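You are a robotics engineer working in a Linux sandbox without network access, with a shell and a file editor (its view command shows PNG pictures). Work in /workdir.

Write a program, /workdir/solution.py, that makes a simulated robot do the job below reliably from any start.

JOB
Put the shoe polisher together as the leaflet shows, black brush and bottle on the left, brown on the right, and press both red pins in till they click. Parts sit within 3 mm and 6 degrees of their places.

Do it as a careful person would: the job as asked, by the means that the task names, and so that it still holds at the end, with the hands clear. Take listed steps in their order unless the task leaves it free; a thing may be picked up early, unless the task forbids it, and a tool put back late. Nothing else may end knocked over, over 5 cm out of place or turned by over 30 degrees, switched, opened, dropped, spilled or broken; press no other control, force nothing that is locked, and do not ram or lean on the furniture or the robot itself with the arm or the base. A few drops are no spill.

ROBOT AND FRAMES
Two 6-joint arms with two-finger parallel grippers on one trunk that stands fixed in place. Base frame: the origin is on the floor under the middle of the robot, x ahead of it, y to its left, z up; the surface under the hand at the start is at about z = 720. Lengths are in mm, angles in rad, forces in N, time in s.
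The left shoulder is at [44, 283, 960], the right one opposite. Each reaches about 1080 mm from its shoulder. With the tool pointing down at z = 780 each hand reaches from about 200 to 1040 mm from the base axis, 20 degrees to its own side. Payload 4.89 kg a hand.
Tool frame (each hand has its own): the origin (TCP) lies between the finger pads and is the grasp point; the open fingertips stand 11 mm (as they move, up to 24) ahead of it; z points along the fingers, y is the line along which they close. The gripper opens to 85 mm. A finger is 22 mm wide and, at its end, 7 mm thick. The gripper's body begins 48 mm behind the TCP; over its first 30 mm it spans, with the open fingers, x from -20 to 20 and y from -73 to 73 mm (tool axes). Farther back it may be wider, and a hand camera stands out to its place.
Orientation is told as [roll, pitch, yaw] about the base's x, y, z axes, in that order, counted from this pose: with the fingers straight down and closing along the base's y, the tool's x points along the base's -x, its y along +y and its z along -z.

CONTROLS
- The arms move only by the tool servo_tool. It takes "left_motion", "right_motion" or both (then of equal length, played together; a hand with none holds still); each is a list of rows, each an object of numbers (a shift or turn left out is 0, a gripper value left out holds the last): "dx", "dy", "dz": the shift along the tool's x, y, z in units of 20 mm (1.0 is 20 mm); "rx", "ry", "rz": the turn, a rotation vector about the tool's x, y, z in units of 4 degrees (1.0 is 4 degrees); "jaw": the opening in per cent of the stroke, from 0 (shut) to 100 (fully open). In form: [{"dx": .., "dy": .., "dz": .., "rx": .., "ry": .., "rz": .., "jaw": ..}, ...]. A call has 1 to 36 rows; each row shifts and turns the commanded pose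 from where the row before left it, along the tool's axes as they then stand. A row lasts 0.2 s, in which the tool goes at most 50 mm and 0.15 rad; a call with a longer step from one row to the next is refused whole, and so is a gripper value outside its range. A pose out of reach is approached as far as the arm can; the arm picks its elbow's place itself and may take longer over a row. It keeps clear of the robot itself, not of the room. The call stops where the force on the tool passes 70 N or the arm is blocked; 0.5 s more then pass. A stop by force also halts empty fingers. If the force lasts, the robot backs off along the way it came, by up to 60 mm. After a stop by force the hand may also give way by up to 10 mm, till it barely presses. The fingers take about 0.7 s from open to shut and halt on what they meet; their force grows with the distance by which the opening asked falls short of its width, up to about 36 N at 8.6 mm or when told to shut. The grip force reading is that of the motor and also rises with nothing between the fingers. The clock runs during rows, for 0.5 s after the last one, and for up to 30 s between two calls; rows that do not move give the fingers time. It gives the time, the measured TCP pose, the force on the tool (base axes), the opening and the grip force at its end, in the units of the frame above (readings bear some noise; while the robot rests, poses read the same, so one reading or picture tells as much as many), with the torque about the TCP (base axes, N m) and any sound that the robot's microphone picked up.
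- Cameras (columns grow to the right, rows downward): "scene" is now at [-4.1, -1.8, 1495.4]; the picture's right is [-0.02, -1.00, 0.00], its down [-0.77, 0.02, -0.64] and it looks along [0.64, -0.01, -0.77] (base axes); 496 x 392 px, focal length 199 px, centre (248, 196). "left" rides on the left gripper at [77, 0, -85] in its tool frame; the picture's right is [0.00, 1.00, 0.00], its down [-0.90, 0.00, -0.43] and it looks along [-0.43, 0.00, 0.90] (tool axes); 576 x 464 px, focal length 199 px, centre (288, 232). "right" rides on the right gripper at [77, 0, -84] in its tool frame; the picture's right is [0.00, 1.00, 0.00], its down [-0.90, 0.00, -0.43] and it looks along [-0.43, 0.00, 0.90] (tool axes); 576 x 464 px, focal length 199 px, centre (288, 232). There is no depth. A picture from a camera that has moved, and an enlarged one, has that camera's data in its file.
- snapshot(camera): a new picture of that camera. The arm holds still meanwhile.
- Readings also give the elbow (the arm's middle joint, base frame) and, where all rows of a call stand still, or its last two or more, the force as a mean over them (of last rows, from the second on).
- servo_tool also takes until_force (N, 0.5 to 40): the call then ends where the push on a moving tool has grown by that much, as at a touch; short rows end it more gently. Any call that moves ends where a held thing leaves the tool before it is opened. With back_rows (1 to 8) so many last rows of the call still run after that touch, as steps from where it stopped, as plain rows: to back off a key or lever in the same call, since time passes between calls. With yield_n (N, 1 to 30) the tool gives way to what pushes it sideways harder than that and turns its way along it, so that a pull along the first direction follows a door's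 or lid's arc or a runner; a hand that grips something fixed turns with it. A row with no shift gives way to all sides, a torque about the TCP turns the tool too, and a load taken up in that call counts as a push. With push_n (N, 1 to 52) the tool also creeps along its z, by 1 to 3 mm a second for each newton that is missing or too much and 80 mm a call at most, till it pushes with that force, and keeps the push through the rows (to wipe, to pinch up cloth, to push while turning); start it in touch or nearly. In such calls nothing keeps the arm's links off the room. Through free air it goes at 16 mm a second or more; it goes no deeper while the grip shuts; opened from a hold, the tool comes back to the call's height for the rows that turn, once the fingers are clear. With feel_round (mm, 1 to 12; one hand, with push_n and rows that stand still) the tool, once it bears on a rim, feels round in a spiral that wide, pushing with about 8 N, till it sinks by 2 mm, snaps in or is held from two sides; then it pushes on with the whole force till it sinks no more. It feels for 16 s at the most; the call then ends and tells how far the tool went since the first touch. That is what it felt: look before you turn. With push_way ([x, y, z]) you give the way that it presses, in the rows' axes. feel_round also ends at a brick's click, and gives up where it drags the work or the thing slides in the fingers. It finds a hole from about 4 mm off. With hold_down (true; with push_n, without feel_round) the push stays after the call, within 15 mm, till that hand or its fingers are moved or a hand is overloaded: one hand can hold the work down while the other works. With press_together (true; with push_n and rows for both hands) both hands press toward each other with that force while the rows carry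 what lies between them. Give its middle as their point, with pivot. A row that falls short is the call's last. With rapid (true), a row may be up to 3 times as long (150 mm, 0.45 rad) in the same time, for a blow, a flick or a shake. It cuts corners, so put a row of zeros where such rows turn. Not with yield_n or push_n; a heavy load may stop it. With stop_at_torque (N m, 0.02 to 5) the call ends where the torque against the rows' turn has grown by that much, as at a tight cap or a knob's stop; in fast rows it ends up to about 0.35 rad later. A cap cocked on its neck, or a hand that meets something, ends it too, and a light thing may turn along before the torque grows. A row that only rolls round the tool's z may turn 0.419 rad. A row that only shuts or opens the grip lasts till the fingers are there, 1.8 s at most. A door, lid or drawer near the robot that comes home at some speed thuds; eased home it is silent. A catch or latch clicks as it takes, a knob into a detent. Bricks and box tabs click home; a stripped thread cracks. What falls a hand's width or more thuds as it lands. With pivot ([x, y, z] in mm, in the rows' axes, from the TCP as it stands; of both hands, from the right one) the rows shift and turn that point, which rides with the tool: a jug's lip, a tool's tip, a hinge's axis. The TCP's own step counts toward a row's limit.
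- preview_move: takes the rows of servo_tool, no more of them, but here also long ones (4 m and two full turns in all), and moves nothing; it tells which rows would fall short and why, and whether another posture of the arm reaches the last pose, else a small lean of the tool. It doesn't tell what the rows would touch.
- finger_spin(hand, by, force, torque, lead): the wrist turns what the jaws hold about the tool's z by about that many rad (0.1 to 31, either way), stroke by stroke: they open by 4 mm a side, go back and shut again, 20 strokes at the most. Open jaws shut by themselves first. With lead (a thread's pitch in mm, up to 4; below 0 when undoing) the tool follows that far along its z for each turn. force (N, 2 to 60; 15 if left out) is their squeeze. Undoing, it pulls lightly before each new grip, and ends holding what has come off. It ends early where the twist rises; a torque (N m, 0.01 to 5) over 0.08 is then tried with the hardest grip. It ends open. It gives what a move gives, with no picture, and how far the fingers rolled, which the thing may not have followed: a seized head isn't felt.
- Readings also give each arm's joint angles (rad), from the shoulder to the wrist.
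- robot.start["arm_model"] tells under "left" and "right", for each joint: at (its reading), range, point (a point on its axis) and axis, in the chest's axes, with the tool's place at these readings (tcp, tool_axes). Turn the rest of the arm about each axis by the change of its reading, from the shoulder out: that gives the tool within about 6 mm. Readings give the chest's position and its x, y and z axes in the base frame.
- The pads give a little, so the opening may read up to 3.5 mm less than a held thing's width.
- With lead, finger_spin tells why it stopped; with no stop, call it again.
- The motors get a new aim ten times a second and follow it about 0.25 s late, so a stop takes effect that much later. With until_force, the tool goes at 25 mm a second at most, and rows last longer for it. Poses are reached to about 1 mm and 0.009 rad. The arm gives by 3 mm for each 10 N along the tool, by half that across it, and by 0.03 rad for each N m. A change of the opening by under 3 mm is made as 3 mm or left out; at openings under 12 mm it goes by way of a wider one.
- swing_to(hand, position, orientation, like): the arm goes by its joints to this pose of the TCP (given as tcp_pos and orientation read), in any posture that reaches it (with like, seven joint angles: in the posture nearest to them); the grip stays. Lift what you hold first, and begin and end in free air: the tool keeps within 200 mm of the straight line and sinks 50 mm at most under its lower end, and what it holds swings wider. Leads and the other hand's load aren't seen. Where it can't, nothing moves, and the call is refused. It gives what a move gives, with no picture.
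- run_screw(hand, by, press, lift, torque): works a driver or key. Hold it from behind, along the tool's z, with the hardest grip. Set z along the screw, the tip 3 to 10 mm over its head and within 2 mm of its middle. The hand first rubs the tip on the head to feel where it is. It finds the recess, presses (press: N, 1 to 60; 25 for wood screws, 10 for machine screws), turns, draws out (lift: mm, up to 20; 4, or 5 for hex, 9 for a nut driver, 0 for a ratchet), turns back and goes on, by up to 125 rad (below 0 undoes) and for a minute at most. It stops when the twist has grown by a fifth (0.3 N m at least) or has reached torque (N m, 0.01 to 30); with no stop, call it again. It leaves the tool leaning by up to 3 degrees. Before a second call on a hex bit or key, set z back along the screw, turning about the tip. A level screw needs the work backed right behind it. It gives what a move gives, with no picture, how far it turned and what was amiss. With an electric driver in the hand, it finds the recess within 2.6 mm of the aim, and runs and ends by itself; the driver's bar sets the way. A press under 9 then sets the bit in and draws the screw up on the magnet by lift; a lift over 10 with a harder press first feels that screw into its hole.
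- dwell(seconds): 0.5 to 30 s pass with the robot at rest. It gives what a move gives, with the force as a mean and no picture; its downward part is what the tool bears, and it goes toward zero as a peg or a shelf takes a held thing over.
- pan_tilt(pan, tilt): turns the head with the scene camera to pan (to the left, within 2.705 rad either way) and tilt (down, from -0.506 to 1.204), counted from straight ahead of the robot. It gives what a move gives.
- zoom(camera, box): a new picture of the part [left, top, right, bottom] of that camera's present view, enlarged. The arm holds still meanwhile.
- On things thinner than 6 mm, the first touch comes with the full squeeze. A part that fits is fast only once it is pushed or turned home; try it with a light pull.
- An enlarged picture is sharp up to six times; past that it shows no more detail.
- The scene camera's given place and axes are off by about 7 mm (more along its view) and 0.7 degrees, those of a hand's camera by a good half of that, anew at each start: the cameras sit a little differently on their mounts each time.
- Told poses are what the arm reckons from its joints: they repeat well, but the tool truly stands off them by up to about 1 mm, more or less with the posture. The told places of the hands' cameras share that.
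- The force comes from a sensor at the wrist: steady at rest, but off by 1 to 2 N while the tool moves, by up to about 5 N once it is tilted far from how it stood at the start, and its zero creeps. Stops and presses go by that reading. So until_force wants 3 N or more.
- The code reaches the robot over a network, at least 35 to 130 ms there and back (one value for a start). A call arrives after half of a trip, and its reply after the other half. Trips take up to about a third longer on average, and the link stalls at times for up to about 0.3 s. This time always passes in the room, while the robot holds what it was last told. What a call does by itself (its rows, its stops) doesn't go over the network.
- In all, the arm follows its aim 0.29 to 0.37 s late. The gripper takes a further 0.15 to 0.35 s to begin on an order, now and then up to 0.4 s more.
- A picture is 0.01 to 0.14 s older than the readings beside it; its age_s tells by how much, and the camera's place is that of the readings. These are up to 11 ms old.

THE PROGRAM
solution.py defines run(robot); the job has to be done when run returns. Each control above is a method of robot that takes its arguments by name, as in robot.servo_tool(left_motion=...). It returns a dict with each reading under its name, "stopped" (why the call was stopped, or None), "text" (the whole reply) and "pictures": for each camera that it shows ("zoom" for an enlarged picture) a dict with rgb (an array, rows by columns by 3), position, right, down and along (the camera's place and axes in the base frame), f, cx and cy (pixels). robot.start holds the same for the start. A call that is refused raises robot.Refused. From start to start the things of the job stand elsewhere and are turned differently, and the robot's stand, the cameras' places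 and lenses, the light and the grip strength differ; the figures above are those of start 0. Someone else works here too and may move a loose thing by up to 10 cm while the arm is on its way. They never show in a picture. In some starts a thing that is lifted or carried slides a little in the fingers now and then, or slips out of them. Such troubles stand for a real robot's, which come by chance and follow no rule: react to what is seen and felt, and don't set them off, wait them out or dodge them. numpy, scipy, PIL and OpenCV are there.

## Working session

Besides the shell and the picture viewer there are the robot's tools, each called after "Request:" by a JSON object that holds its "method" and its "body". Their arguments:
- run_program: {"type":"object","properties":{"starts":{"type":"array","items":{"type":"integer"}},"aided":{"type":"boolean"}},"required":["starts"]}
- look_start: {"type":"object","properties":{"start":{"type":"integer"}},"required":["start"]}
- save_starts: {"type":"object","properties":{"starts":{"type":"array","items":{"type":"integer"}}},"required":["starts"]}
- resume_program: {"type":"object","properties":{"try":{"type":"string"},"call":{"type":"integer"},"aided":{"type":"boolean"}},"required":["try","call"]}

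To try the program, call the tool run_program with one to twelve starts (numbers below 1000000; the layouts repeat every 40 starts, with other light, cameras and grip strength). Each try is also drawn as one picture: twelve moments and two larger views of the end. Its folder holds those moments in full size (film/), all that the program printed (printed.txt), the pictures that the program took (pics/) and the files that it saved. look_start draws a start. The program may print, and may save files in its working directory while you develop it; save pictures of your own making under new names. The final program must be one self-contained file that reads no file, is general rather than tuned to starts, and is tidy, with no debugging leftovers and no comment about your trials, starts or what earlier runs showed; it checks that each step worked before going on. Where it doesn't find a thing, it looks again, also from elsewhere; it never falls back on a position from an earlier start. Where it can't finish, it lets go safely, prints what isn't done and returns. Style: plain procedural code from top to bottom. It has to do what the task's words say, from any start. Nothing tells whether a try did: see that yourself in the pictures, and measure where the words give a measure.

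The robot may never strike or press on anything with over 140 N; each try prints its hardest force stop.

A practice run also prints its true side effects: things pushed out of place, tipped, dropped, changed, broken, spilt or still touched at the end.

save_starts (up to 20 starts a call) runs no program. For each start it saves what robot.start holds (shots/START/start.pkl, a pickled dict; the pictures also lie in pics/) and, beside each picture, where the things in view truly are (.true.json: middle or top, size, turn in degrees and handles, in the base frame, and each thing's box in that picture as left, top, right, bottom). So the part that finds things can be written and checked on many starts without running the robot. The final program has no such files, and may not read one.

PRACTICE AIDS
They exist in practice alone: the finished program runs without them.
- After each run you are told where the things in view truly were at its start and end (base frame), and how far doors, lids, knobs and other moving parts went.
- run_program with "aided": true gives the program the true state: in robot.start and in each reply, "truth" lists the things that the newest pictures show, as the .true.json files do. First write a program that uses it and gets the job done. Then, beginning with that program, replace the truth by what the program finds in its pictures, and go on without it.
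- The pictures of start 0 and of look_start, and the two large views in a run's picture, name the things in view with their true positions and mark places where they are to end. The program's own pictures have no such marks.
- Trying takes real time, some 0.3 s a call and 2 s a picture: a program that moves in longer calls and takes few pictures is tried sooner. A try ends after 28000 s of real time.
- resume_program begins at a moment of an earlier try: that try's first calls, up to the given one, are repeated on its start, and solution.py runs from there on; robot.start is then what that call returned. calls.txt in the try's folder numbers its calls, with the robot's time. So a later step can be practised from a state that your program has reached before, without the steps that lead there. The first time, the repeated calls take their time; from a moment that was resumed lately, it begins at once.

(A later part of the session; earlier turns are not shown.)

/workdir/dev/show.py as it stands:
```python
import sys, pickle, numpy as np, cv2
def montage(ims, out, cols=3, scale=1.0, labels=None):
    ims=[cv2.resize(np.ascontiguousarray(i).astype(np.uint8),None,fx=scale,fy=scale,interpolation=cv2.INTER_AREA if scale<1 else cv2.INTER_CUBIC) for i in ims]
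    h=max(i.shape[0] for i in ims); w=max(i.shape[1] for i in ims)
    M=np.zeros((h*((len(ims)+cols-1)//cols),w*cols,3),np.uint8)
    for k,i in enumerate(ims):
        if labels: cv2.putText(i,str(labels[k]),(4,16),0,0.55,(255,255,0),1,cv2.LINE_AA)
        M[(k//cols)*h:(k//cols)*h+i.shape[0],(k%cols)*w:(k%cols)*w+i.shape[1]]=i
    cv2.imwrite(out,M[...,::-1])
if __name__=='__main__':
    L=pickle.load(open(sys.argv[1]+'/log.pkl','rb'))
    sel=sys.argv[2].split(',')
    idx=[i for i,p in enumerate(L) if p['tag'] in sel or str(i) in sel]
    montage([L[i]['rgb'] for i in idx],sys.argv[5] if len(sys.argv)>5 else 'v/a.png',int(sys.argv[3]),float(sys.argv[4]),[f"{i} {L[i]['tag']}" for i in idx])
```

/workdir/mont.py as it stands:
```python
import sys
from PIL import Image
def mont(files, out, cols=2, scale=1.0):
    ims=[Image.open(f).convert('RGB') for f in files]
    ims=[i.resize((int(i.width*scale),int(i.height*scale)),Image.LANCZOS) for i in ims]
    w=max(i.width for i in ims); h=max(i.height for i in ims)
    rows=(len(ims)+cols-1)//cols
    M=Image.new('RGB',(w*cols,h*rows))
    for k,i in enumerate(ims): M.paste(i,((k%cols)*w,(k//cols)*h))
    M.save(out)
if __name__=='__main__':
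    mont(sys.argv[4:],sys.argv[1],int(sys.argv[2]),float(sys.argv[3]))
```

View /workdir/v/a.png

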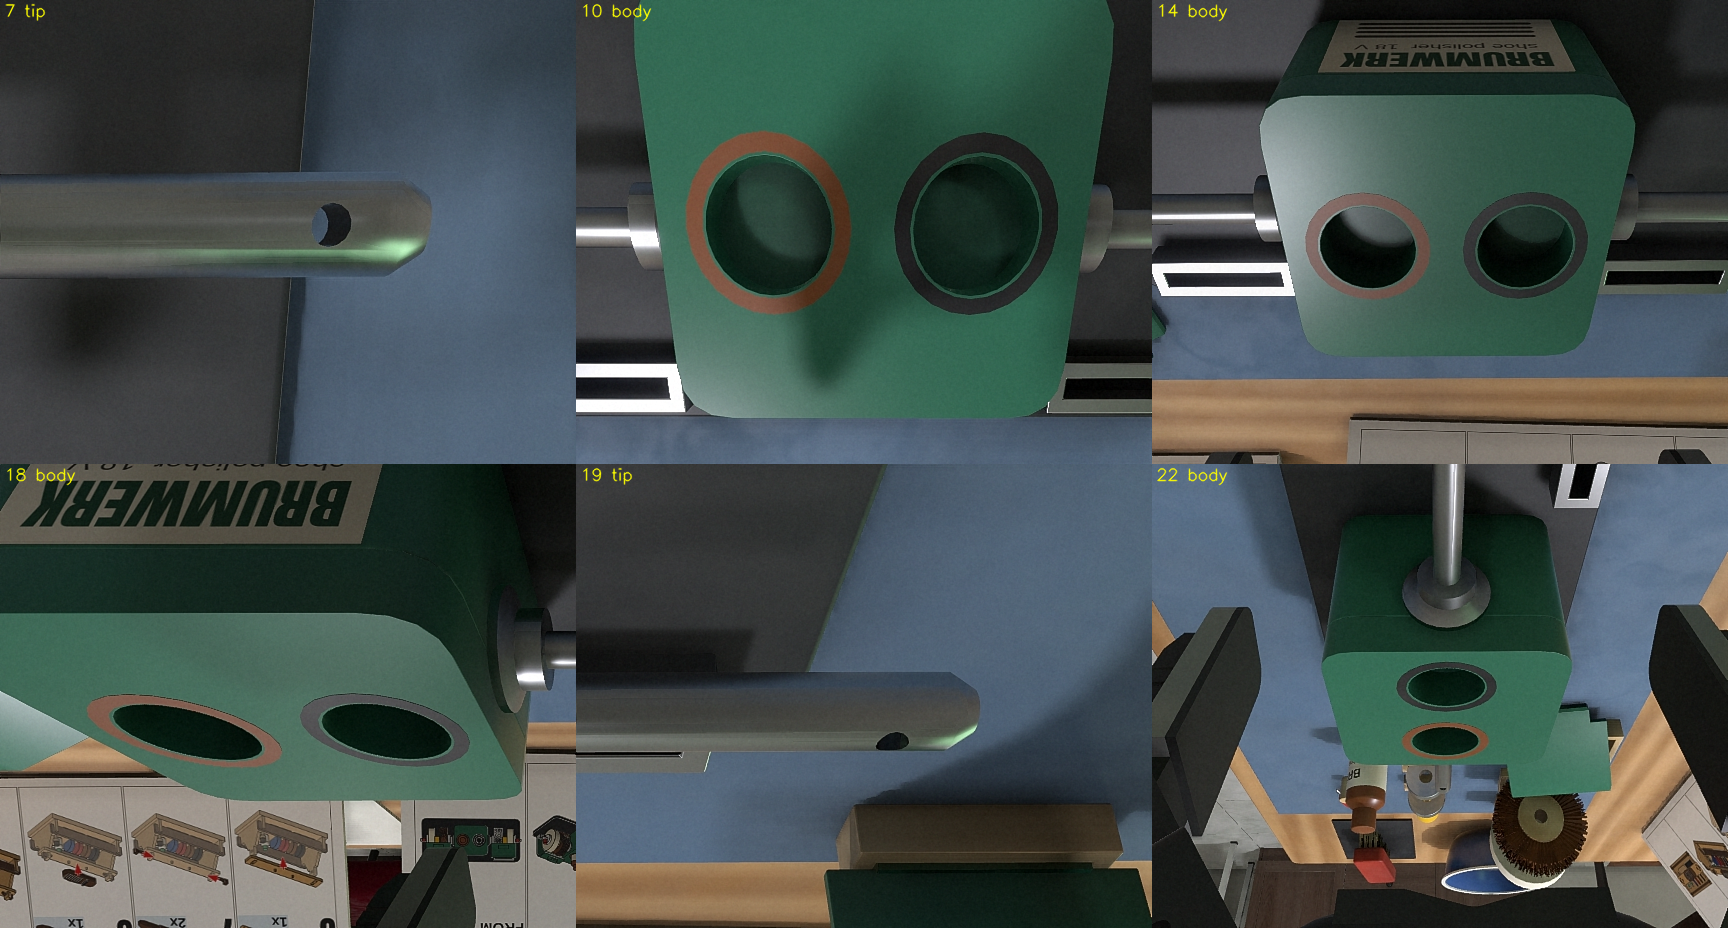

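```bash
cd /workdir; cat > dev/meas.py <<'EOF'
"""Offline measuring tool: parametric edge fits over many views."""
import numpy as np, cv2, pickle, sys
from scipy.spatial.transform import Rotation as Ro
from scipy.ndimage import map_coordinates
sys.path.insert(0,'/workdir/dev')
from show import montage
def rot(v): return Ro.from_rotvec(v).as_matrix()
def cam(v,q):
    h=v['hand'][0]
    A=np.array([v['right'],v['down'],v['along']]).T
    u,_,w=np.linalg.svd(A); A=u@w
    t=np.array([q.get(h+k,0) for k in ('tx','ty','tz')]); r=np.array([q.get(h+k,0) for k in ('rx','ry','rz')])
    return np.array(v['position'])+A@t, A@rot(np.radians(r))
def proj(v,q,P):
    c,A=cam(v,q); d=(P-c)@A
    z=np.maximum(d[:,2],1)
    return np.stack([v['cx']+v['f']*d[:,0]/z, v['cy']+v['f']*d[:,1]/z],1)+q.get('po',-0.5), z
def line(a,b,n=12,m=0.08):
    a=np.array(a,float);b=np.array(b,float); t=np.linspace(m,1-m,n)[:,None]
    return a+(b-a)*t, np.tile((b-a)/np.linalg.norm(b-a),(n,1))
def basis(ax):
    ax=np.array(ax,float); ax/=np.linalg.norm(ax)
    e=np.cross(ax,[0.31,0.52,0.11]); e/=np.linalg.norm(e); return ax,e,np.cross(ax,e)
def circle(c,ax,r,n=32):
    ax,e,g=basis(ax); t=np.linspace(0,2*np.pi,n,endpoint=False)[:,None]
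    return np.array(c)+r*(e*np.cos(t)+g*np.sin(t)), -e*np.sin(t)+g*np.cos(t)
def sil(a,b,r,eye,n=12):
    a=np.array(a,float);b=np.array(b,float); ax=(b-a)/np.linalg.norm(b-a)
    d=eye-a; d=d-ax*(d@ax); D=np.linalg.norm(d); e=d/D; g=np.cross(ax,e); c=min(r/D,1); s=np.sqrt(1-c*c)
    return [line(a+r*(e*c+k*g*s),b+r*(e*c+k*g*s),n) for k in (1,-1)]
def hidden(P,eye,boxes):
    out=np.zeros(len(P),bool)
    for b in boxes:
        lo,hi=np.array(b[0],float),np.array(b[1],float); p=P; e=eye
        if len(b)>2: p=(P-b[3])@b[2]; e=(eye-b[3])@b[2]
        d=e-p; d=np.where(abs(d)<1e-9,1e-9,d)
        t0=(lo-p)/d; t1=(hi-p)/d
        a=np.minimum(t0,t1).max(1); z=np.maximum(t0,t1).min(1)
        out|=(z>np.maximum(a,0.002))&(a<1)
    return out
def fit(views,model,q,free,searches=(4,3,2,1.2,0.8,0.6),sig=None,out=None,cols=4,scale=0.7):
    q=dict(q); q0=dict(q); sig=sig or {}
    for v in views:
        if 'sm' not in v: v['sm']=cv2.GaussianBlur(np.sqrt(v['rgb'].astype(np.float32)),(0,0),1.0)
    def pts(q,v):
        eye=cam(v,q)[0]; C,vis=model(q,eye)
        return np.vstack([c[0] for c in C]),np.vstack([c[1] for c in C]),vis,eye
    for L in searches:
        obs=[]
        for v in views:
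            P,T,vis,eye=pts(q,v); u,z=proj(v,q,P); t=proj(v,q,P+T*0.1)[0]-u; t/=np.linalg.norm(t,axis=1)[:,None]+1e-9
            n=np.stack([-t[:,1],t[:,0]],1); H,W=v['rgb'].shape[:2]
            gr=[([-30,-75,-90],[30,-41,14],v['R'],v['tcp']),([-30,41,-90],[30,75,14],v['R'],v['tcp']),([-35,-75,-150],[35,75,-45],v['R'],v['tcp'])]
            ok=vis(P)&(u[:,0]>8)&(u[:,0]<W-8)&(u[:,1]>8)&(u[:,1]<H-8)&(z>20)&~hidden(P,eye,gr)
            r=np.maximum(2.,L*v['f']/z); s=np.linspace(-1,1,41)[None]*r[:,None]
            def samp(o):
                return np.stack([sum(map_coordinates(v['sm'][...,c],[u[:,1,None]+(s+o)*n[:,1,None]+k*t[:,1,None],u[:,0,None]+(s+o)*n[:,0,None]+k*t[:,0,None]],order=1,mode='nearest') for k in (-2,0,2))/3 for c in range(3)],-1)
            g=np.linalg.norm(samp(0.7)-samp(-0.7),axis=2)
            gw=g*np.exp(-0.5*np.linspace(-1,1,41)**2*0.3)
            k=gw.argmax(1); I=np.arange(len(k)); ok&=(k>0)&(k<40)&(g[I,k]>0.35); k=np.clip(k,1,39)
            a,b,c=g[I,k-1],g[I,k],g[I,k+1]; d=np.clip(0.5*(a-c)/np.minimum(a-2*b+c,-1e-9),-1,1)
            obs.append((ok,u+n*(s[I,k]+d*r/20)[:,None],n,z/v['f']))
        def res(q):
            return np.concatenate([(((proj(v,q,pts(q,v)[0])[0]-tg)*n).sum(1)*w)[ok] for v,(ok,tg,n,w) in zip(views,obs)])
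        for it in range(2):
            r=res(q); J=np.stack([(res({**q,k:q[k]+1e-3})-r)/1e-3 for k in free],1)
            dx=np.zeros(len(free)); pw=np.array([1/sig.get(k,20.) for k in free]); pr=np.array([q[k]-q0[k] for k in free])
            for _ in range(6):
                e=r+J@dx; w=1/(1+(e/(0.3*L))**2)/0.5**2
                Hs=J.T@(J*w[:,None])+np.diag(pw**2); dx=-np.linalg.solve(Hs,J.T@(w*r)+pw**2*pr)
            for k,d in zip(free,dx): q[k]+=d
        r=res(q); print('L',L,'n',len(r),'med',np.round(np.median(abs(r)),3))
    sd=np.sqrt(np.diag(np.linalg.inv(Hs)))
    print(' '.join(f'{k}={q[k]:.2f}({s:.2f})' for k,s in zip(free,sd)))
    if out:
        ims=[]
        for v,(ok,tg,n,w) in zip(views,obs):
            im=v['rgb'].copy(); P,T,vis,eye=pts(q,v); u=proj(v,q,P)[0]
            for a,o,s in zip(u,ok,vis(P)):
                if s and abs(a).max()<2000: cv2.circle(im,tuple(np.round(a*8).astype(int).tolist()),11,(255,255,0) if o else (255,0,255),-1,cv2.LINE_AA,3)
            ims.append(im)
        montage(ims,out,cols,scale)
    return q
EOF
cat > dev/m_body.py <<'EOF'
from meas import *
L=pickle.load(open('/workdir/runs/004_start0/log.pkl','rb'))
views=[p for p in L if p['tag'] in('body','tip','sock') and p['f']>250]
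def model(q,eye):
    o=np.array([q['x'],q['y'],q['z']]); R=rot(np.radians([q['ax'],q['ay'],q['yaw']])); e=(eye-o)@R; C=[]
    hx,hy=q['hx'],q['hy']
    for s in (1,-1):
        C.append(circle([0,s*q['wy'],96],[0,0,1],q['ro']))
        C.append(line([s*hx,-hy+18,96],[s*hx,hy-18,96])); C.append(line([-hx+18,s*hy,96],[hx-18,s*hy,96]))
        C+=sil([q['sx'],s*82,q['sz']],[q['sx'],s*172,q['sz']],q['sr'],e)
        P,T=circle([q['sx'],s*q['py'],0],[0,0,1],q['pr'],12); P[:,2]=q['sz']+np.sqrt(q['sr']**2-(P[:,0]-q['sx'])**2); C.append((P,T))
        for a,b in ((q['ka'],q['kb']),(q['ia'],q['ib'])):
            for k in (1,-1):
                C.append(line([q['kx']+k*a,s*q['ky']-b,q['kz']],[q['kx']+k*a,s*q['ky']+b,q['kz']]))
                C.append(line([q['kx']-a,s*q['ky']+k*b,q['kz']],[q['kx']+a,s*q['ky']+k*b,q['kz']],4,0.2))
    C=[(P@R.T+o,T@R.T) for P,T in C]
    return C,lambda P:~hidden((P-o)@R,e,[([-hx+.5,-hy+.5,0],[hx-.5,hy-.5,95.5]),([-3,-179,q['sz']-3],[3,179,q['sz']+3])])
q=dict(x=600,y=-70,z=729,yaw=0,ax=0,ay=0,hx=60,hy=62,wy=28.5,ro=22.4,sx=0,sz=62,sr=6,py=167,pr=2.3,kx=65,ky=118,kz=28,ka=10,kb=38,ia=4,ib=31,ltx=0,lty=0,ltz=0,lrx=0,lry=0,lrz=0)
camk=['ltx','lty','ltz','lrx','lry','lrz']
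def m1(q,eye):
    C,v=model(q,eye); return [C[0],C[len(C)//2]],v
q=fit([v for v in views if v['tag']=='body'],m1,q,['x','y','z','yaw','wy','ro']+camk,searches=(5,4,3,2,1,0.7))
pickle.dump(q,open('/workdir/dev/q.pkl','wb'))
if __name__=='__main__':
    q=fit(views,model,q,['hx','hy','sz','sr','py','kx','ky','kz'],searches=(8,6,4,3),out='/workdir/v/a.png',cols=5,scale=0.55)
EOF
cd dev; python3 m_body.py
```

```text
L 5 n 336 med 0.614
L 4 n 335 med 0.586
L 3 n 329 med 0.59
L 2 n 304 med 0.52
L 1 n 239 med 0.322
L 0.7 n 218 med 0.231
x=599.93(0.20) y=-69.90(0.18) z=730.46(0.31) yaw=-0.94(0.23) wy=28.86(0.07) ro=20.24(0.06) ltx=-1.80(0.42) lty=4.22(0.65) ltz=-3.95(0.35) lrx=0.32(0.15) lry=0.57(0.11) lrz=0.22(0.09)
L 8 n 1619 med 2.239
L 6 n 1564 med 1.774
L 4 n 1497 med 1.069
L 3 n 1434 med 0.825
hx=54.93(0.09) hy=62.75(0.06) sz=65.90(0.09) sr=4.41(0.04) py=165.81(0.12) kx=60.92(0.05) ky=119.98(0.07) kz=28.61(0.09)
```

View /workdir/v/a.png

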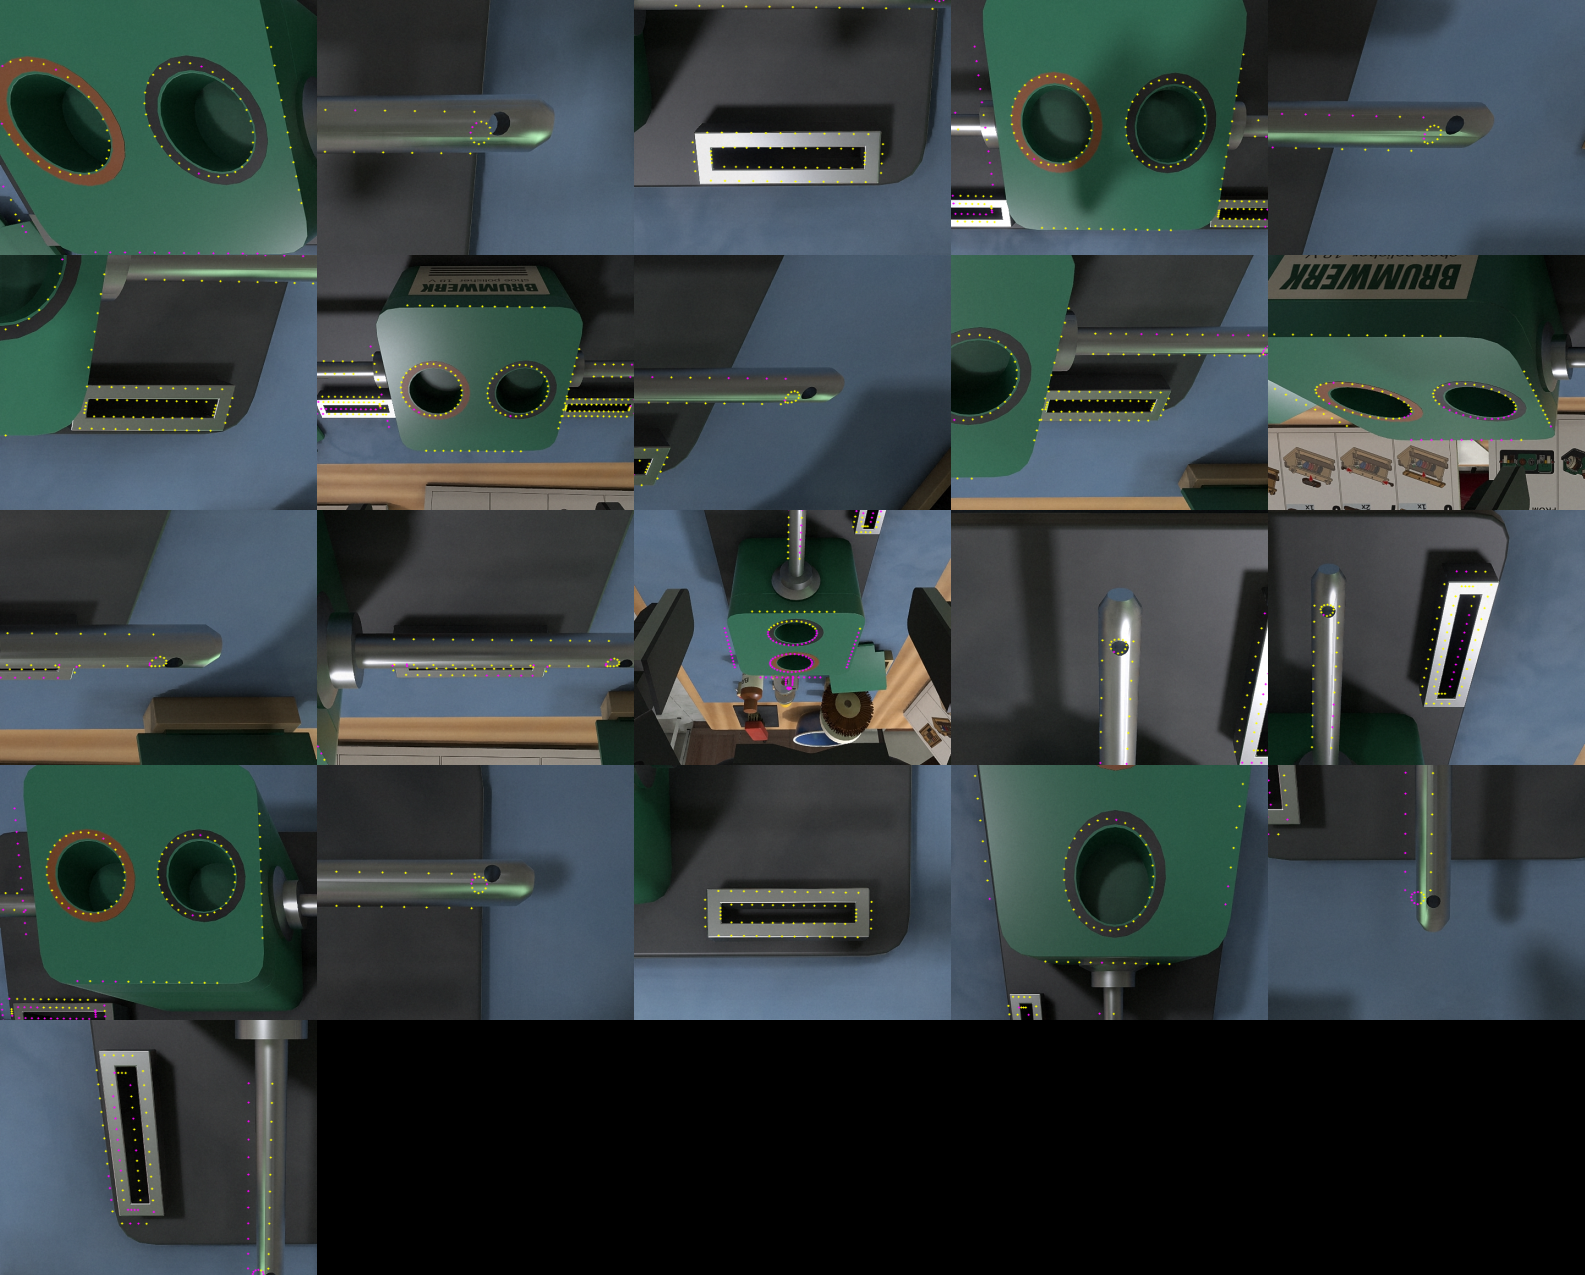

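```bash
cd /workdir/dev; python3 - <<'EOF'
import re
s=open('m_body.py').read()
s=s[:s.index('def m1')]
s=s.replace("ro=22.4","ro=23.5").replace("hx=60,hy=62","hx=55,hy=62").replace("sz=62","sz=66").replace("py=167","py=169").replace("kx=65,ky=118","kx=61,ky=119").replace("kb=38","kb=37")
s+='''
def m1(q,eye):
    C,v=model(q,eye); return [C[0],C[len(C)//2]],v
if __name__=='__main__':
    import meas
    bv=[v for v in views if v['tag']=='body']
    # outer ring edge only: green on the outside
    for v in bv:
        im=v['rgb'].astype(np.float32); g=((im[...,1]-np.maximum(im[...,0],im[...,2]))/(im.sum(2)+10)>0.02).astype(np.uint8)
        n,lab,st,_=cv2.connectedComponentsWithStats(cv2.morphologyEx(g,cv2.MORPH_OPEN,np.ones((3,3)))); big=(lab==1+st[1:,4].argmax()).astype(np.float32)
        v['sm']=cv2.GaussianBlur(np.dstack([big*10]*3),(0,0),1.0)
    q=fit(bv,m1,q,['x','y','z','yaw','wy','ro']+camk,searches=(7,6,5,4,3,2,1,0.7))
    for v in bv: del v['sm']
    q=fit(bv,m1,q,['x','y','z','yaw','wy','ro']+camk,searches=(1,0.7))
    q=fit(views,model,q,['hx','hy','sz','sr','py','kx','ky','kz'],searches=(5,4,3,2))
    q=fit(views,model,q,['x','y','z','yaw','wy','ro','hx','hy','sz','sr','py','pr','kx','ky','kz','ka','kb','ia','ib','sx']+camk,searches=(2,1.5,1,1),out='/workdir/v/a.png',cols=6,scale=0.45)
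    pickle.dump(q,open('/workdir/dev/q.pkl','wb'))
'''
open('m_body.py','w').write(s)
EOF
python3 m_body.py
```

```text
L 7 n 357 med 0.195
L 6 n 334 med 0.15
L 5 n 333 med 0.149
L 4 n 334 med 0.151
L 3 n 334 med 0.144
L 2 n 333 med 0.141
L 1 n 332 med 0.135
L 0.7 n 332 med 0.134
x=600.40(0.11) y=-70.09(0.11) z=730.28(0.20) yaw=-0.12(0.11) wy=28.87(0.06) ro=22.75(0.04) ltx=-5.16(0.29) lty=3.46(0.33) ltz=-4.04(0.27) lrx=0.17(0.07) lry=0.61(0.07) lrz=0.38(0.05)
L 1 n 347 med 0.065
L 0.7 n 349 med 0.07
x=600.30(0.10) y=-70.05(0.10) z=730.28(0.17) yaw=-0.03(0.09) wy=28.98(0.05) ro=22.92(0.03) ltx=-4.60(0.26) lty=2.90(0.30) ltz=-4.12(0.23) lrx=0.01(0.07) lry=0.48(0.06) lrz=0.31(0.04)
L 5 n 1563 med 0.284
L 4 n 1597 med 0.243
L 3 n 1613 med 0.222
L 2 n 1635 med 0.201
hx=54.93(0.06) hy=59.87(0.05) sz=66.07(0.07) sr=5.87(0.03) py=166.62(0.08) kx=61.82(0.04) ky=116.08(0.05) kz=29.89(0.07)
L 2 n 1636 med 0.106
L 1.5 n 1642 med 0.1
L 1 n 1645 med 0.095
L 1 n 1645 med 0.094
x=600.24(0.05) y=-69.99(0.05) z=730.18(0.11) yaw=-0.00(0.02) wy=28.98(0.04) ro=22.93(0.03) hx=54.92(0.07) hy=59.85(0.05) sz=65.97(0.09) sr=5.94(0.03) py=166.50(0.10) pr=2.38(0.05) kx=62.17(0.06) ky=116.01(0.07) kz=29.77(0.10) ka=10.81(0.04) kb=36.77(0.08) ia=4.46(0.04) ib=30.53(0.06) sx=0.05(0.06) ltx=-4.23(0.09) lty=2.55(0.14) ltz=-4.10(0.14) lrx=-0.06(0.03) lry=0.41(0.02) lrz=0.25(0.02)
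```

```bash
cd /workdir/dev; cat > m_body2.py <<'EOF'
from meas import *
q=pickle.load(open('/workdir/dev/q.pkl','rb'))
L=pickle.load(open('/workdir/runs/004_start0/log.pkl','rb'))
views=[p for p in L if p['tag'] in('body','tip','sock')]
def model(q,eye):
    o=np.array([q['x'],q['y'],q['z']]); e=eye-o; C=[]
    for s in (1,-1):
        C.append(circle([0,s*29,96],[0,0,1],q['wr']))
        C.append(circle([0,s*29,96-q['wd']],[0,0,1],q['wr']))
        C+=sil([0,s*65,66],[0,s*q['cy'],66],q['cr'],e,5)
        C.append(circle([0,s*q['cy'],66],[0,1,0],q['cr']))
        C.append(circle([0,s*q['dy'],66],[0,1,0],q['dr']))
        C.append(circle([0,s*q['ty'],66],[0,1,0],q['tr'],16))
        C.append(line([s*q['px'],-140,q['pz']],[s*q['px'],140,q['pz']])); C.append(line([-60,s*q['pyy'],q['pz']],[60,s*q['pyy'],q['pz']]))
    C=[(P+o,T) for P,T in C]
    def vis(P):
        p=P-o; h=hidden(p,e,[([-54.5,-59.5,0],[54.5,59.5,95.5]),([-4,-174,62],[4,174,70]),([-8,-72,58],[8,72,74])])
        inw=(abs(p[:,2]-96+q['wd'])<0.01)&(abs(p[:,1])<50)
        t=(96-p[:,2])/(e[2]-p[:,2]); x=p+(e-p)*t[:,None]
        return np.where(inw,np.hypot(x[:,0],abs(x[:,1])-29)<q['wr']-1,~h)
    return C,vis
q.update(wr=17.7,wd=24,cy=74,cr=13,dy=63,dr=21,ty=179.5,tr=3,px=80,pyy=166,pz=11)
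q=fit(views,model,q,'wr wd cy cr dy dr ty tr px pyy pz'.split(),searches=(5,4,3,2,1.5,1),out='/workdir/v/a.png',cols=7,scale=0.4)
EOF
python3 m_body2.py
cat > m_guard.py <<'EOF'
from meas import *
q=pickle.load(open('/workdir/dev/q.pkl','rb'))
L=pickle.load(open('/workdir/runs/004_start0/log.pkl','rb'))+pickle.load(open('/workdir/runs/005_start0/log.pkl','rb'))
views=[p for p in L if p['tag']=='guard']
# back-project the near side profile on the plane y=129
ims=[]
for v in (views[6],views[7],views[8]):
    X,Z=np.meshgrid(np.arange(680,760,0.2),np.arange(865,720,-0.2))
    P=np.stack([X.ravel(),np.full(X.size,129.),Z.ravel()],1); u=proj(v,q,P)[0].astype(np.float32)
    im=cv2.remap(v['rgb'],u[:,0].reshape(X.shape),u[:,1].reshape(X.shape),cv2.INTER_CUBIC); im=(255*(im/255.)**0.6).astype(np.uint8)
    for x in range(680,760,10): im[:,int((x-680)*5)]=200; cv2.putText(im,str(x),(int((x-680)*5)+2,12),0,0.4,(255,255,0))
    for z in range(860,720,-10): im[int((865-z)*5),:]=200; cv2.putText(im,str(z),(2,int((865-z)*5)-2),0,0.4,(255,255,0))
    ims.append(im)
montage(ims,'/workdir/v/b.png',3,1.2)
EOF
python3 m_guard.py
```

```text
L 5 n 2247 med 0.269
L 4 n 2296 med 0.228
L 3 n 2268 med 0.2
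L 2 n 2227 med 0.181
L 1.5 n 2199 med 0.176
L 1 n 2187 med 0.17
wr=17.42(0.02) wd=18.03(0.07) cy=74.00(0.03) cr=12.88(0.03) dy=62.94(0.04) dr=19.89(0.06) ty=179.49(0.07) tr=3.30(0.07) px=79.43(0.09) pyy=160.40(0.20) pz=13.04(0.20)
```

View /workdir/v/a.png

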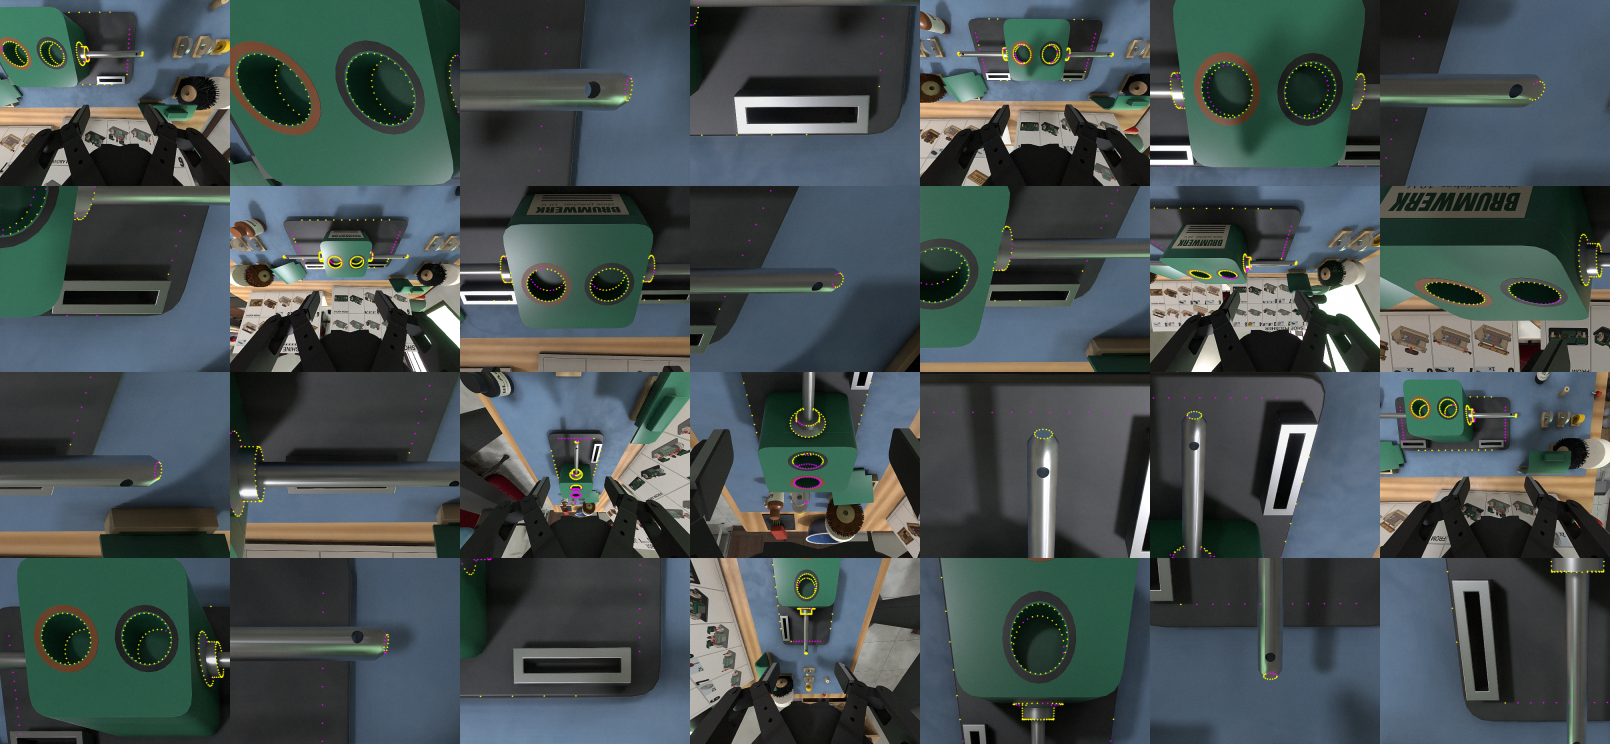

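View /workdir/v/b.png

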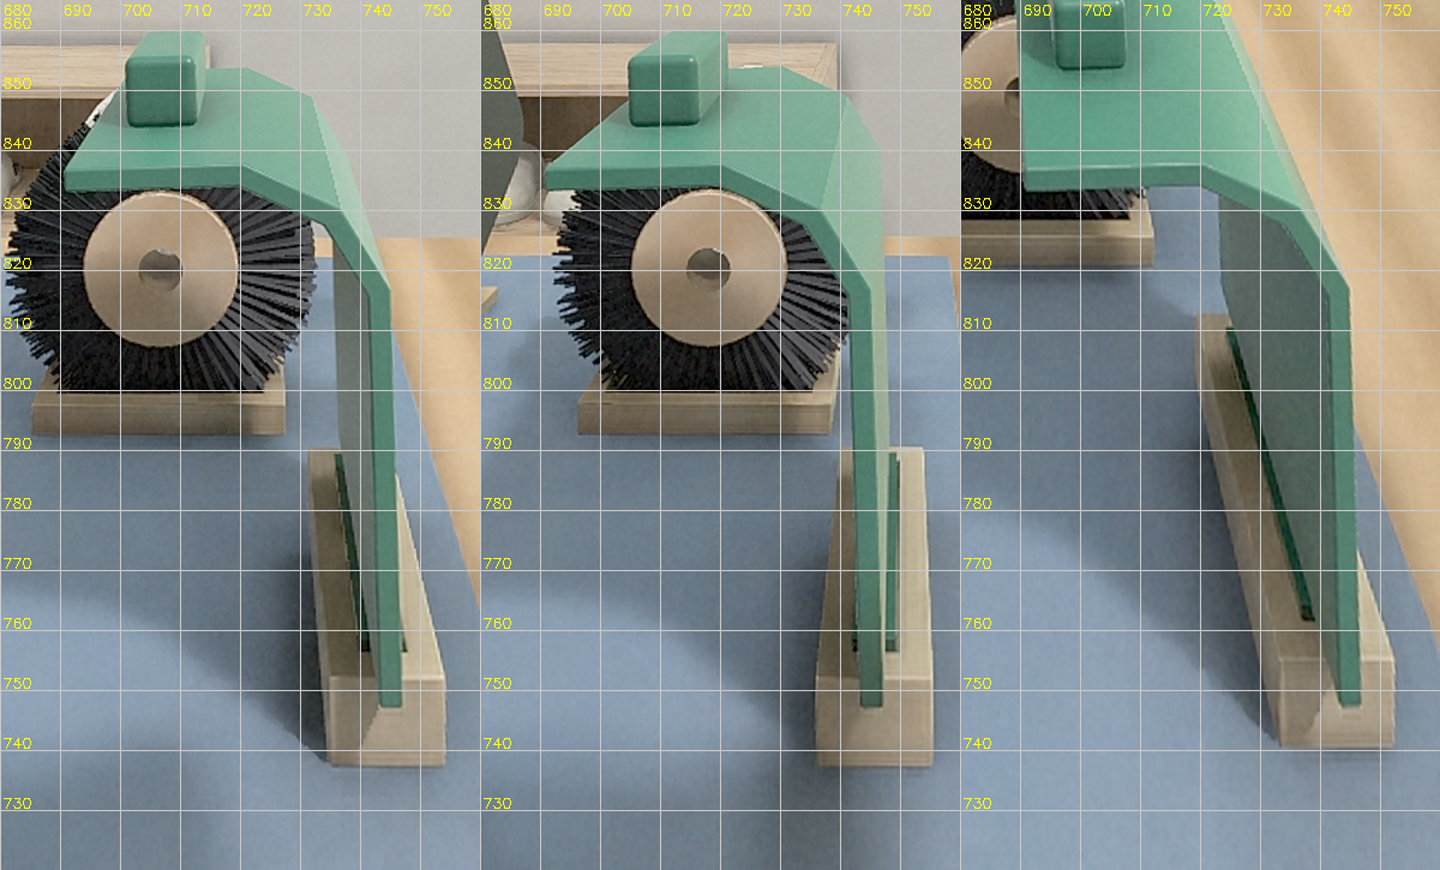

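```bash
cd /workdir/dev; cat > m_guard.py <<'EOF'
from meas import *
q=pickle.load(open('/workdir/dev/q.pkl','rb'))
L=pickle.load(open('/workdir/runs/004_start0/log.pkl','rb'))+pickle.load(open('/workdir/runs/005_start0/log.pkl','rb'))
def boxes(q):
    mid=np.array([[0,q['z0']],[0,q['z1']],[q['x2'],q['z2']],[q['x3'],q['z3']],[q['x4'],q['z3']]])
    B=[]
    for a,b in zip(mid[:-1],mid[1:]):
        d=b-a; l=np.linalg.norm(d); d/=l; A=np.array([[d[1],0,d[0]],[0,1,0],[-d[0],0,d[1]]])
        B.append((np.array([-q['th'],-q['w'],0]),np.array([q['th'],q['w'],l]),A,np.array([a[0],0,a[1]])))
    B.append((np.array([-q['tt'],-q['tw'],0]),np.array([q['tt'],q['tw'],q['z0']]),np.eye(3),np.zeros(3)))
    B.append((np.array([q['hxx']-q['ht'],-q['hw'],q['z3']]),np.array([q['hxx']+q['ht'],q['hw'],q['hz']]),np.eye(3),np.zeros(3)))
    return B
def mk(pre):
  def model(q,eye):
    o=np.array([q[pre+'x'],q[pre+'y'],q[pre+'z']]); R=rot(np.radians([0,0,q[pre+'c']]))@rot(np.radians([0,q[pre+'b'],0]))@rot(np.radians([q[pre+'a'],0,0])); e=(eye-o)@R; C=[]
    B=boxes(q)
    for i,(lo,hi,A,c) in enumerate(B):
        for ax in range(3):
            if i<4 and ax==0: continue
            j,k=[a for a in range(3) if a!=ax]
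            for s in (0,1):
                for t in (0,1):
                    a=lo.copy(); a[j]=(lo,hi)[s][j]; a[k]=(lo,hi)[t][k]; b=a.copy(); b[ax]=hi[ax]
                    C.append(line(A@a+c,A@b+c,7,0.15))
    C=[(P@R.T+o,T@R.T) for P,T in C]
    return C,lambda P:~hidden((P-o)@R,e,[(lo+.1,hi-.1,A,c) for lo,hi,A,c in B])&((P[:,2]>746)|(pre=='h'))
  return model
q.update(gx=745,gy=173,gz=730,ga=0,gb=-1.2,gc=0,z0=17.5,z1=86.5,x2=-8,z2=99.5,x3=-22,z3=106.3,x4=-51.5,th=1.7,w=44,tt=4,tw=30,hxx=-38,ht=6,hw=18,hz=122)
views=[p for p in L if p['tag']=='guard']
q=fit(views,mk('g'),q,'gx gy gz ga gb gc'.split(),searches=(3,2))
q=fit(views,mk('g'),q,'gx gy ga gb gc z0 z1 x2 z2 x3 z3 x4 th w hxx ht hw hz'.split(),searches=(2,1.5,1.2,1,1),sig=dict(z1=1,z2=1,x3=1,x2=1),out='/workdir/v/a.png',cols=5,scale=0.55)
views=[p for p in L if p['tag']=='lguard']
c=np.array([703,-315,736.]); R=rot(np.radians([0,0,100]))@rot(np.radians([0,-65,0])); o=c-R@np.array([-24,0,61.])
q.update(hx=o[0],hy=o[1],hz_=0,ha=0,hb=-65,hc=100); print(o)
pickle.dump(q,open('/workdir/dev/q2.pkl','wb'))
EOF
python3 m_guard.py
cat > m_parts.py <<'EOF'
from meas import *
q=pickle.load(open('/workdir/dev/q.pkl','rb'))
L=pickle.load(open('/workdir/runs/005_start0/log.pkl','rb'))
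G=[p for p in L if p['tag']=='guard']
def ring(q,eye,hub=False):
    c=np.array([q['cx'],q['cy'],q['cz']]); ax=np.array([q['ta'],1,q['tb']]); ax/=np.linalg.norm(ax); C=[]
    for s in (1,-1):
        C.append(circle(c+s*ax*q['h'],ax,q['r'])); C.append(circle(c+s*ax*q['h'],ax,q['hole'],16))
    C+=sil(c-ax*q['h'],c+ax*q['h'],q['r'],eye,5)
    def vis(P):
        d=P-c; a=d@ax; rad=d-a[:,None]*ax; e=eye-P
        return ((np.sign(a)*(e@ax)>0)&(abs(a)>q['h']-0.01)|(((rad*e).sum(1)>-0.01)&(np.linalg.norm(rad,axis=1)>q['r']-0.1)))&(P[:,2]>742)
    return C,vis
allk='cx cy cz r h hole'.split()
for name,c,r,h,V in [('fl1',(585,220,748.5),18.5,4,'fl'),('fl2',(585,270,748.5),18.5,4,'fl'),('sp',(585,320,742.5),12.5,8,'fl'),('buff',(695,332,771.5),41.5,11,'wheel'),('hub',(695,265,773),22,15,'wheel')]:
    print(name); q.update(cx=c[0],cy=c[1],cz=c[2],r=r,h=h,hole=6.4,ta=0,tb=0)
    fit([p for p in L if p['tag']==V]+(G if name=='hub' else []),ring,q,allk,searches=(2,1.5,1,0.8),out=f'/workdir/v/{name}.png',cols=5,scale=0.5)
def pin(q,eye):
    c=np.array([q['cx'],q['cy'],q['cz']]); a,b=np.radians([q['yaw'],q['el']]); ax=np.array([np.cos(a)*np.cos(b),np.sin(a)*np.cos(b),np.sin(b)])
    C=[circle(c,ax,q['r']),circle(c-ax*q['h'],ax,q['r']),circle(c+ax*q['l'],ax,q['tr'],8)]+sil(c,c-ax*q['h'],q['r'],eye)+sil(c+ax*3,c+ax*15,q['sr'],eye)
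    def vis(P):
        d=P-c; a=d@ax; rad=d-a[:,None]*ax; e=eye-P
        return ((rad*e).sum(1)>-0.01)|((abs(a)<.01)&(e@ax>0))|((abs(a+q['h'])<.01)&(e@ax<0))|(a>17)
    return C,vis
q.update(cx=502,cy=382,cz=731.5,yaw=-87,el=14,r=7,h=16,l=20,sr=2,tr=1)
q=fit([p for p in L if p['tag']=='pin'],pin,q,'cx cy cz yaw el'.split(),searches=(3,2))
q=fit([p for p in L if p['tag']=='pin'],pin,q,'cx cy cz yaw el r h l sr tr'.split(),searches=(2,1.5,1,0.8),out='/workdir/v/pin.png',cols=5,scale=0.5)
def bot(q,eye):
    c=np.array([q['cx'],q['cy'],730.]); Z=np.array([0,0,1.])
    C=[circle(c+Z*q['h'],Z,q['cr']),circle(c,Z,q['r'])]+sil(c+Z*3,c+Z*45,q['r'],eye)+sil(c+Z*66,c+Z*73,q['cr'],eye,5)
    def vis(P):
        d=P-c; d[:,2]=0; return ((d*(eye-P)).sum(1)>-0.01)|(P[:,2]>804)
    return C,vis
q.update(cx=459,cy=200,r=17,cr=10,h=75)
q=fit([p for p in L if p['tag']=='bot'],bot,q,'cx cy r cr h'.split(),searches=(2,1.5,1,0.8),out='/workdir/v/bot.png',cols=5,scale=0.5)
EOF
python3 m_parts.py | grep -v '^L'; cd ..; python3 mont.py v/b.png 1 1 v/fl2.png v/pin.png v/bot.png v/hub.png
```

```text
L 3 n 1210 med 0.43
L 2 n 1184 med 0.35
gx=745.74(0.06) gy=173.19(0.09) gz=730.16(0.05) ga=0.08(0.05) gb=-1.69(0.04) gc=-0.01(0.05)
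L 2 n 1184 med 0.217
L 1.5 n 1172 med 0.2
L 1.2 n 1193 med 0.197
L 1 n 1096 med 0.182
L 1 n 1091 med 0.183
gx=745.58(0.15) gy=173.30(0.12) ga=0.18(0.06) gb=-1.39(0.13) gc=0.01(0.05) z0=17.11(19.99) z1=85.81(0.24) x2=-7.69(0.14) z2=98.98(0.15) x3=-22.56(0.31) z3=106.23(0.12) x4=-52.47(0.15) th=1.79(0.03) w=43.70(0.04) hxx=-38.58(0.15) ht=6.67(0.05) hw=17.19(0.08) hz=121.18(0.13)
[ 691.63861418 -250.56637917  731.97167292]
fl1Traceback (most recent call last):
  File "/workdir/dev/m_parts.py", line 17, in <module>
    fit([p for p in L if p['tag']==V]+(G if name=='hub' else []),ring,q,allk,searches=(2,1.5,1,0.8),out=f'/workdir/v/{name}.png',cols=5,scale=0.5)
    ~~~^^^^^^^^^^^^^^^^^^^^^^^^^^^^^^^^^^^^^^^^^^^^^^^^^^^^^^^^^^^^^^^^^^^^^^^^^^^^^^^^^^^^^^^^^^^^^^^^^^^^^^^^^^^^^^^^^^^^^^^^^^^^^^^^^^^^^^^^^^^
  File "/workdir/dev/meas.py", line 51, in fit
    P,T,vis,eye=pts(q,v); u,z=proj(v,q,P); t=proj(v,q,P+T*0.1)[0]-u; t/=np.linalg.norm(t,axis=1)[:,None]+1e-9
                ~~~^^^^^
  File "/workdir/dev/meas.py", line 46, in pts
    eye=cam(v,q)[0]; C,vis=model(q,eye)
                           ~~~~~^^^^^^^
  File "/workdir/dev/m_parts.py", line 6, in ring
    c=np.array([q['cx'],q['cy'],q['cz']]); ax=np.array([q['ta'],1,q['tb']]); ax/=np.linalg.norm(ax); C=[]
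                                                                             ^^^^^^^^^^^^^^^^^^^^^^
numpy._core._exceptions._UFuncOutputCastingError: Cannot cast ufunc 'divide' output from dtype('float64') to dtype('int64') with casting rule 'same_kind'
Traceback (most recent call last):
  File "/workdir/mont.py", line 12, in <module>
    mont(sys.argv[4:],sys.argv[1],int(sys.argv[2]),float(sys.argv[3]))
    ~~~~^^^^^^^^^^^^^^^^^^^^^^^^^^^^^^^^^^^^^^^^^^^^^^^^^^^^^^^^^^^^^^
  File "/workdir/mont.py", line 4, in mont
    ims=[Image.open(f).convert('RGB') for f in files]
         ~~~~~~~~~~^^^
FileNotFoundError: [Errno 2] No such file or directory: 'v/fl2.png'
```

View /workdir/v/a.png

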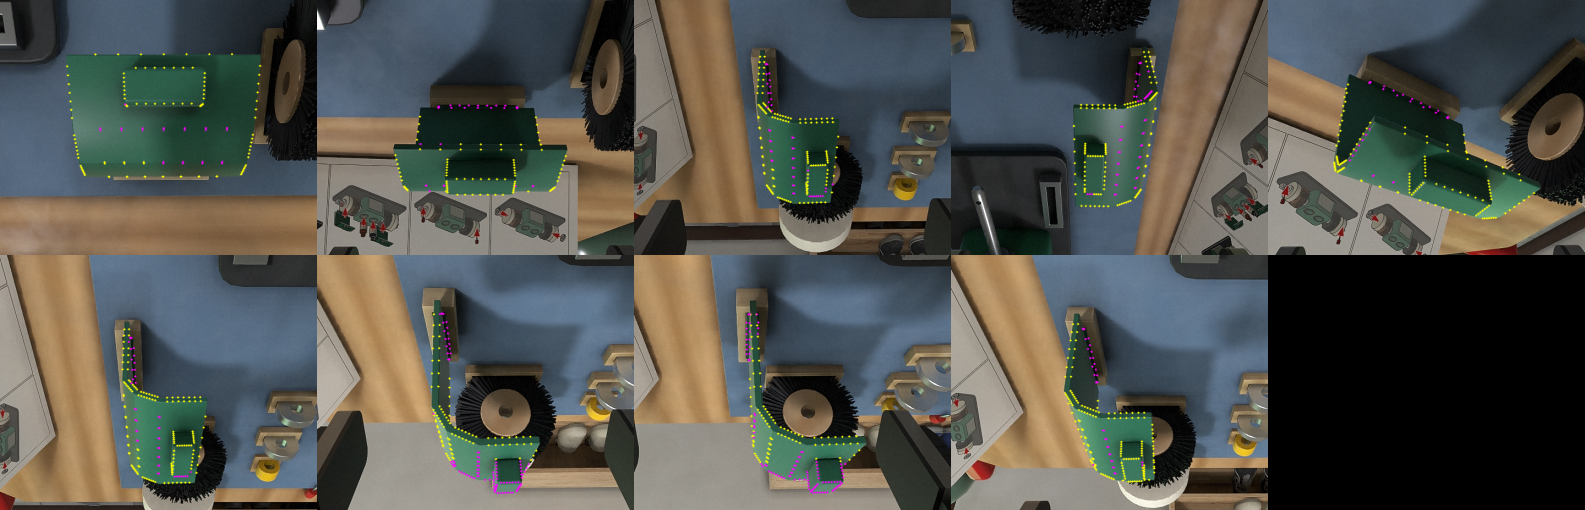

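```bash
cd /workdir/dev; sed -i "s/ax=np.array(\[q\['ta'\],1,q\['tb'\]\])/ax=np.array([q['ta'],1.,q['tb']])/" m_parts.py; python3 m_parts.py | grep -v '^L'; cd ..; python3 mont.py v/b.png 1 1 v/fl2.png v/pin.png v/bot.png v/buff.png
```

```text
fl1
cx=585.49(0.06) cy=220.10(0.05) cz=748.31(0.14) r=18.84(0.07) h=3.84(0.05) hole=6.27(0.12)
fl2
cx=585.53(0.07) cy=269.86(0.07) cz=748.57(0.18) r=18.88(0.07) h=3.92(0.06) hole=6.26(0.14)
sp
cx=585.61(0.07) cy=319.95(0.09) cz=742.78(0.18) r=12.73(0.10) h=8.05(0.07) hole=6.28(0.15)
buff
cx=696.01(0.32) cy=332.32(0.24) cz=771.01(0.49) r=42.81(0.18) h=11.24(0.18) hole=6.16(0.20)
hub
cx=695.44(0.06) cy=264.73(0.09) cz=774.13(0.08) r=21.95(0.05) h=14.67(0.08) hole=6.17(0.09)
cx=502.82(0.03) cy=381.49(0.09) cz=731.92(0.10) yaw=-92.78(0.19) el=16.21(0.32)
cx=502.83(0.04) cy=381.94(0.12) cz=731.91(0.11) yaw=-93.28(0.22) el=14.24(0.46) r=6.91(0.04) h=14.59(0.21) l=19.97(0.24) sr=1.66(0.04) tr=0.65(0.13)
cx=459.48(0.07) cy=200.23(0.07) r=16.92(0.06) cr=10.12(0.07) h=74.25(0.15)
```

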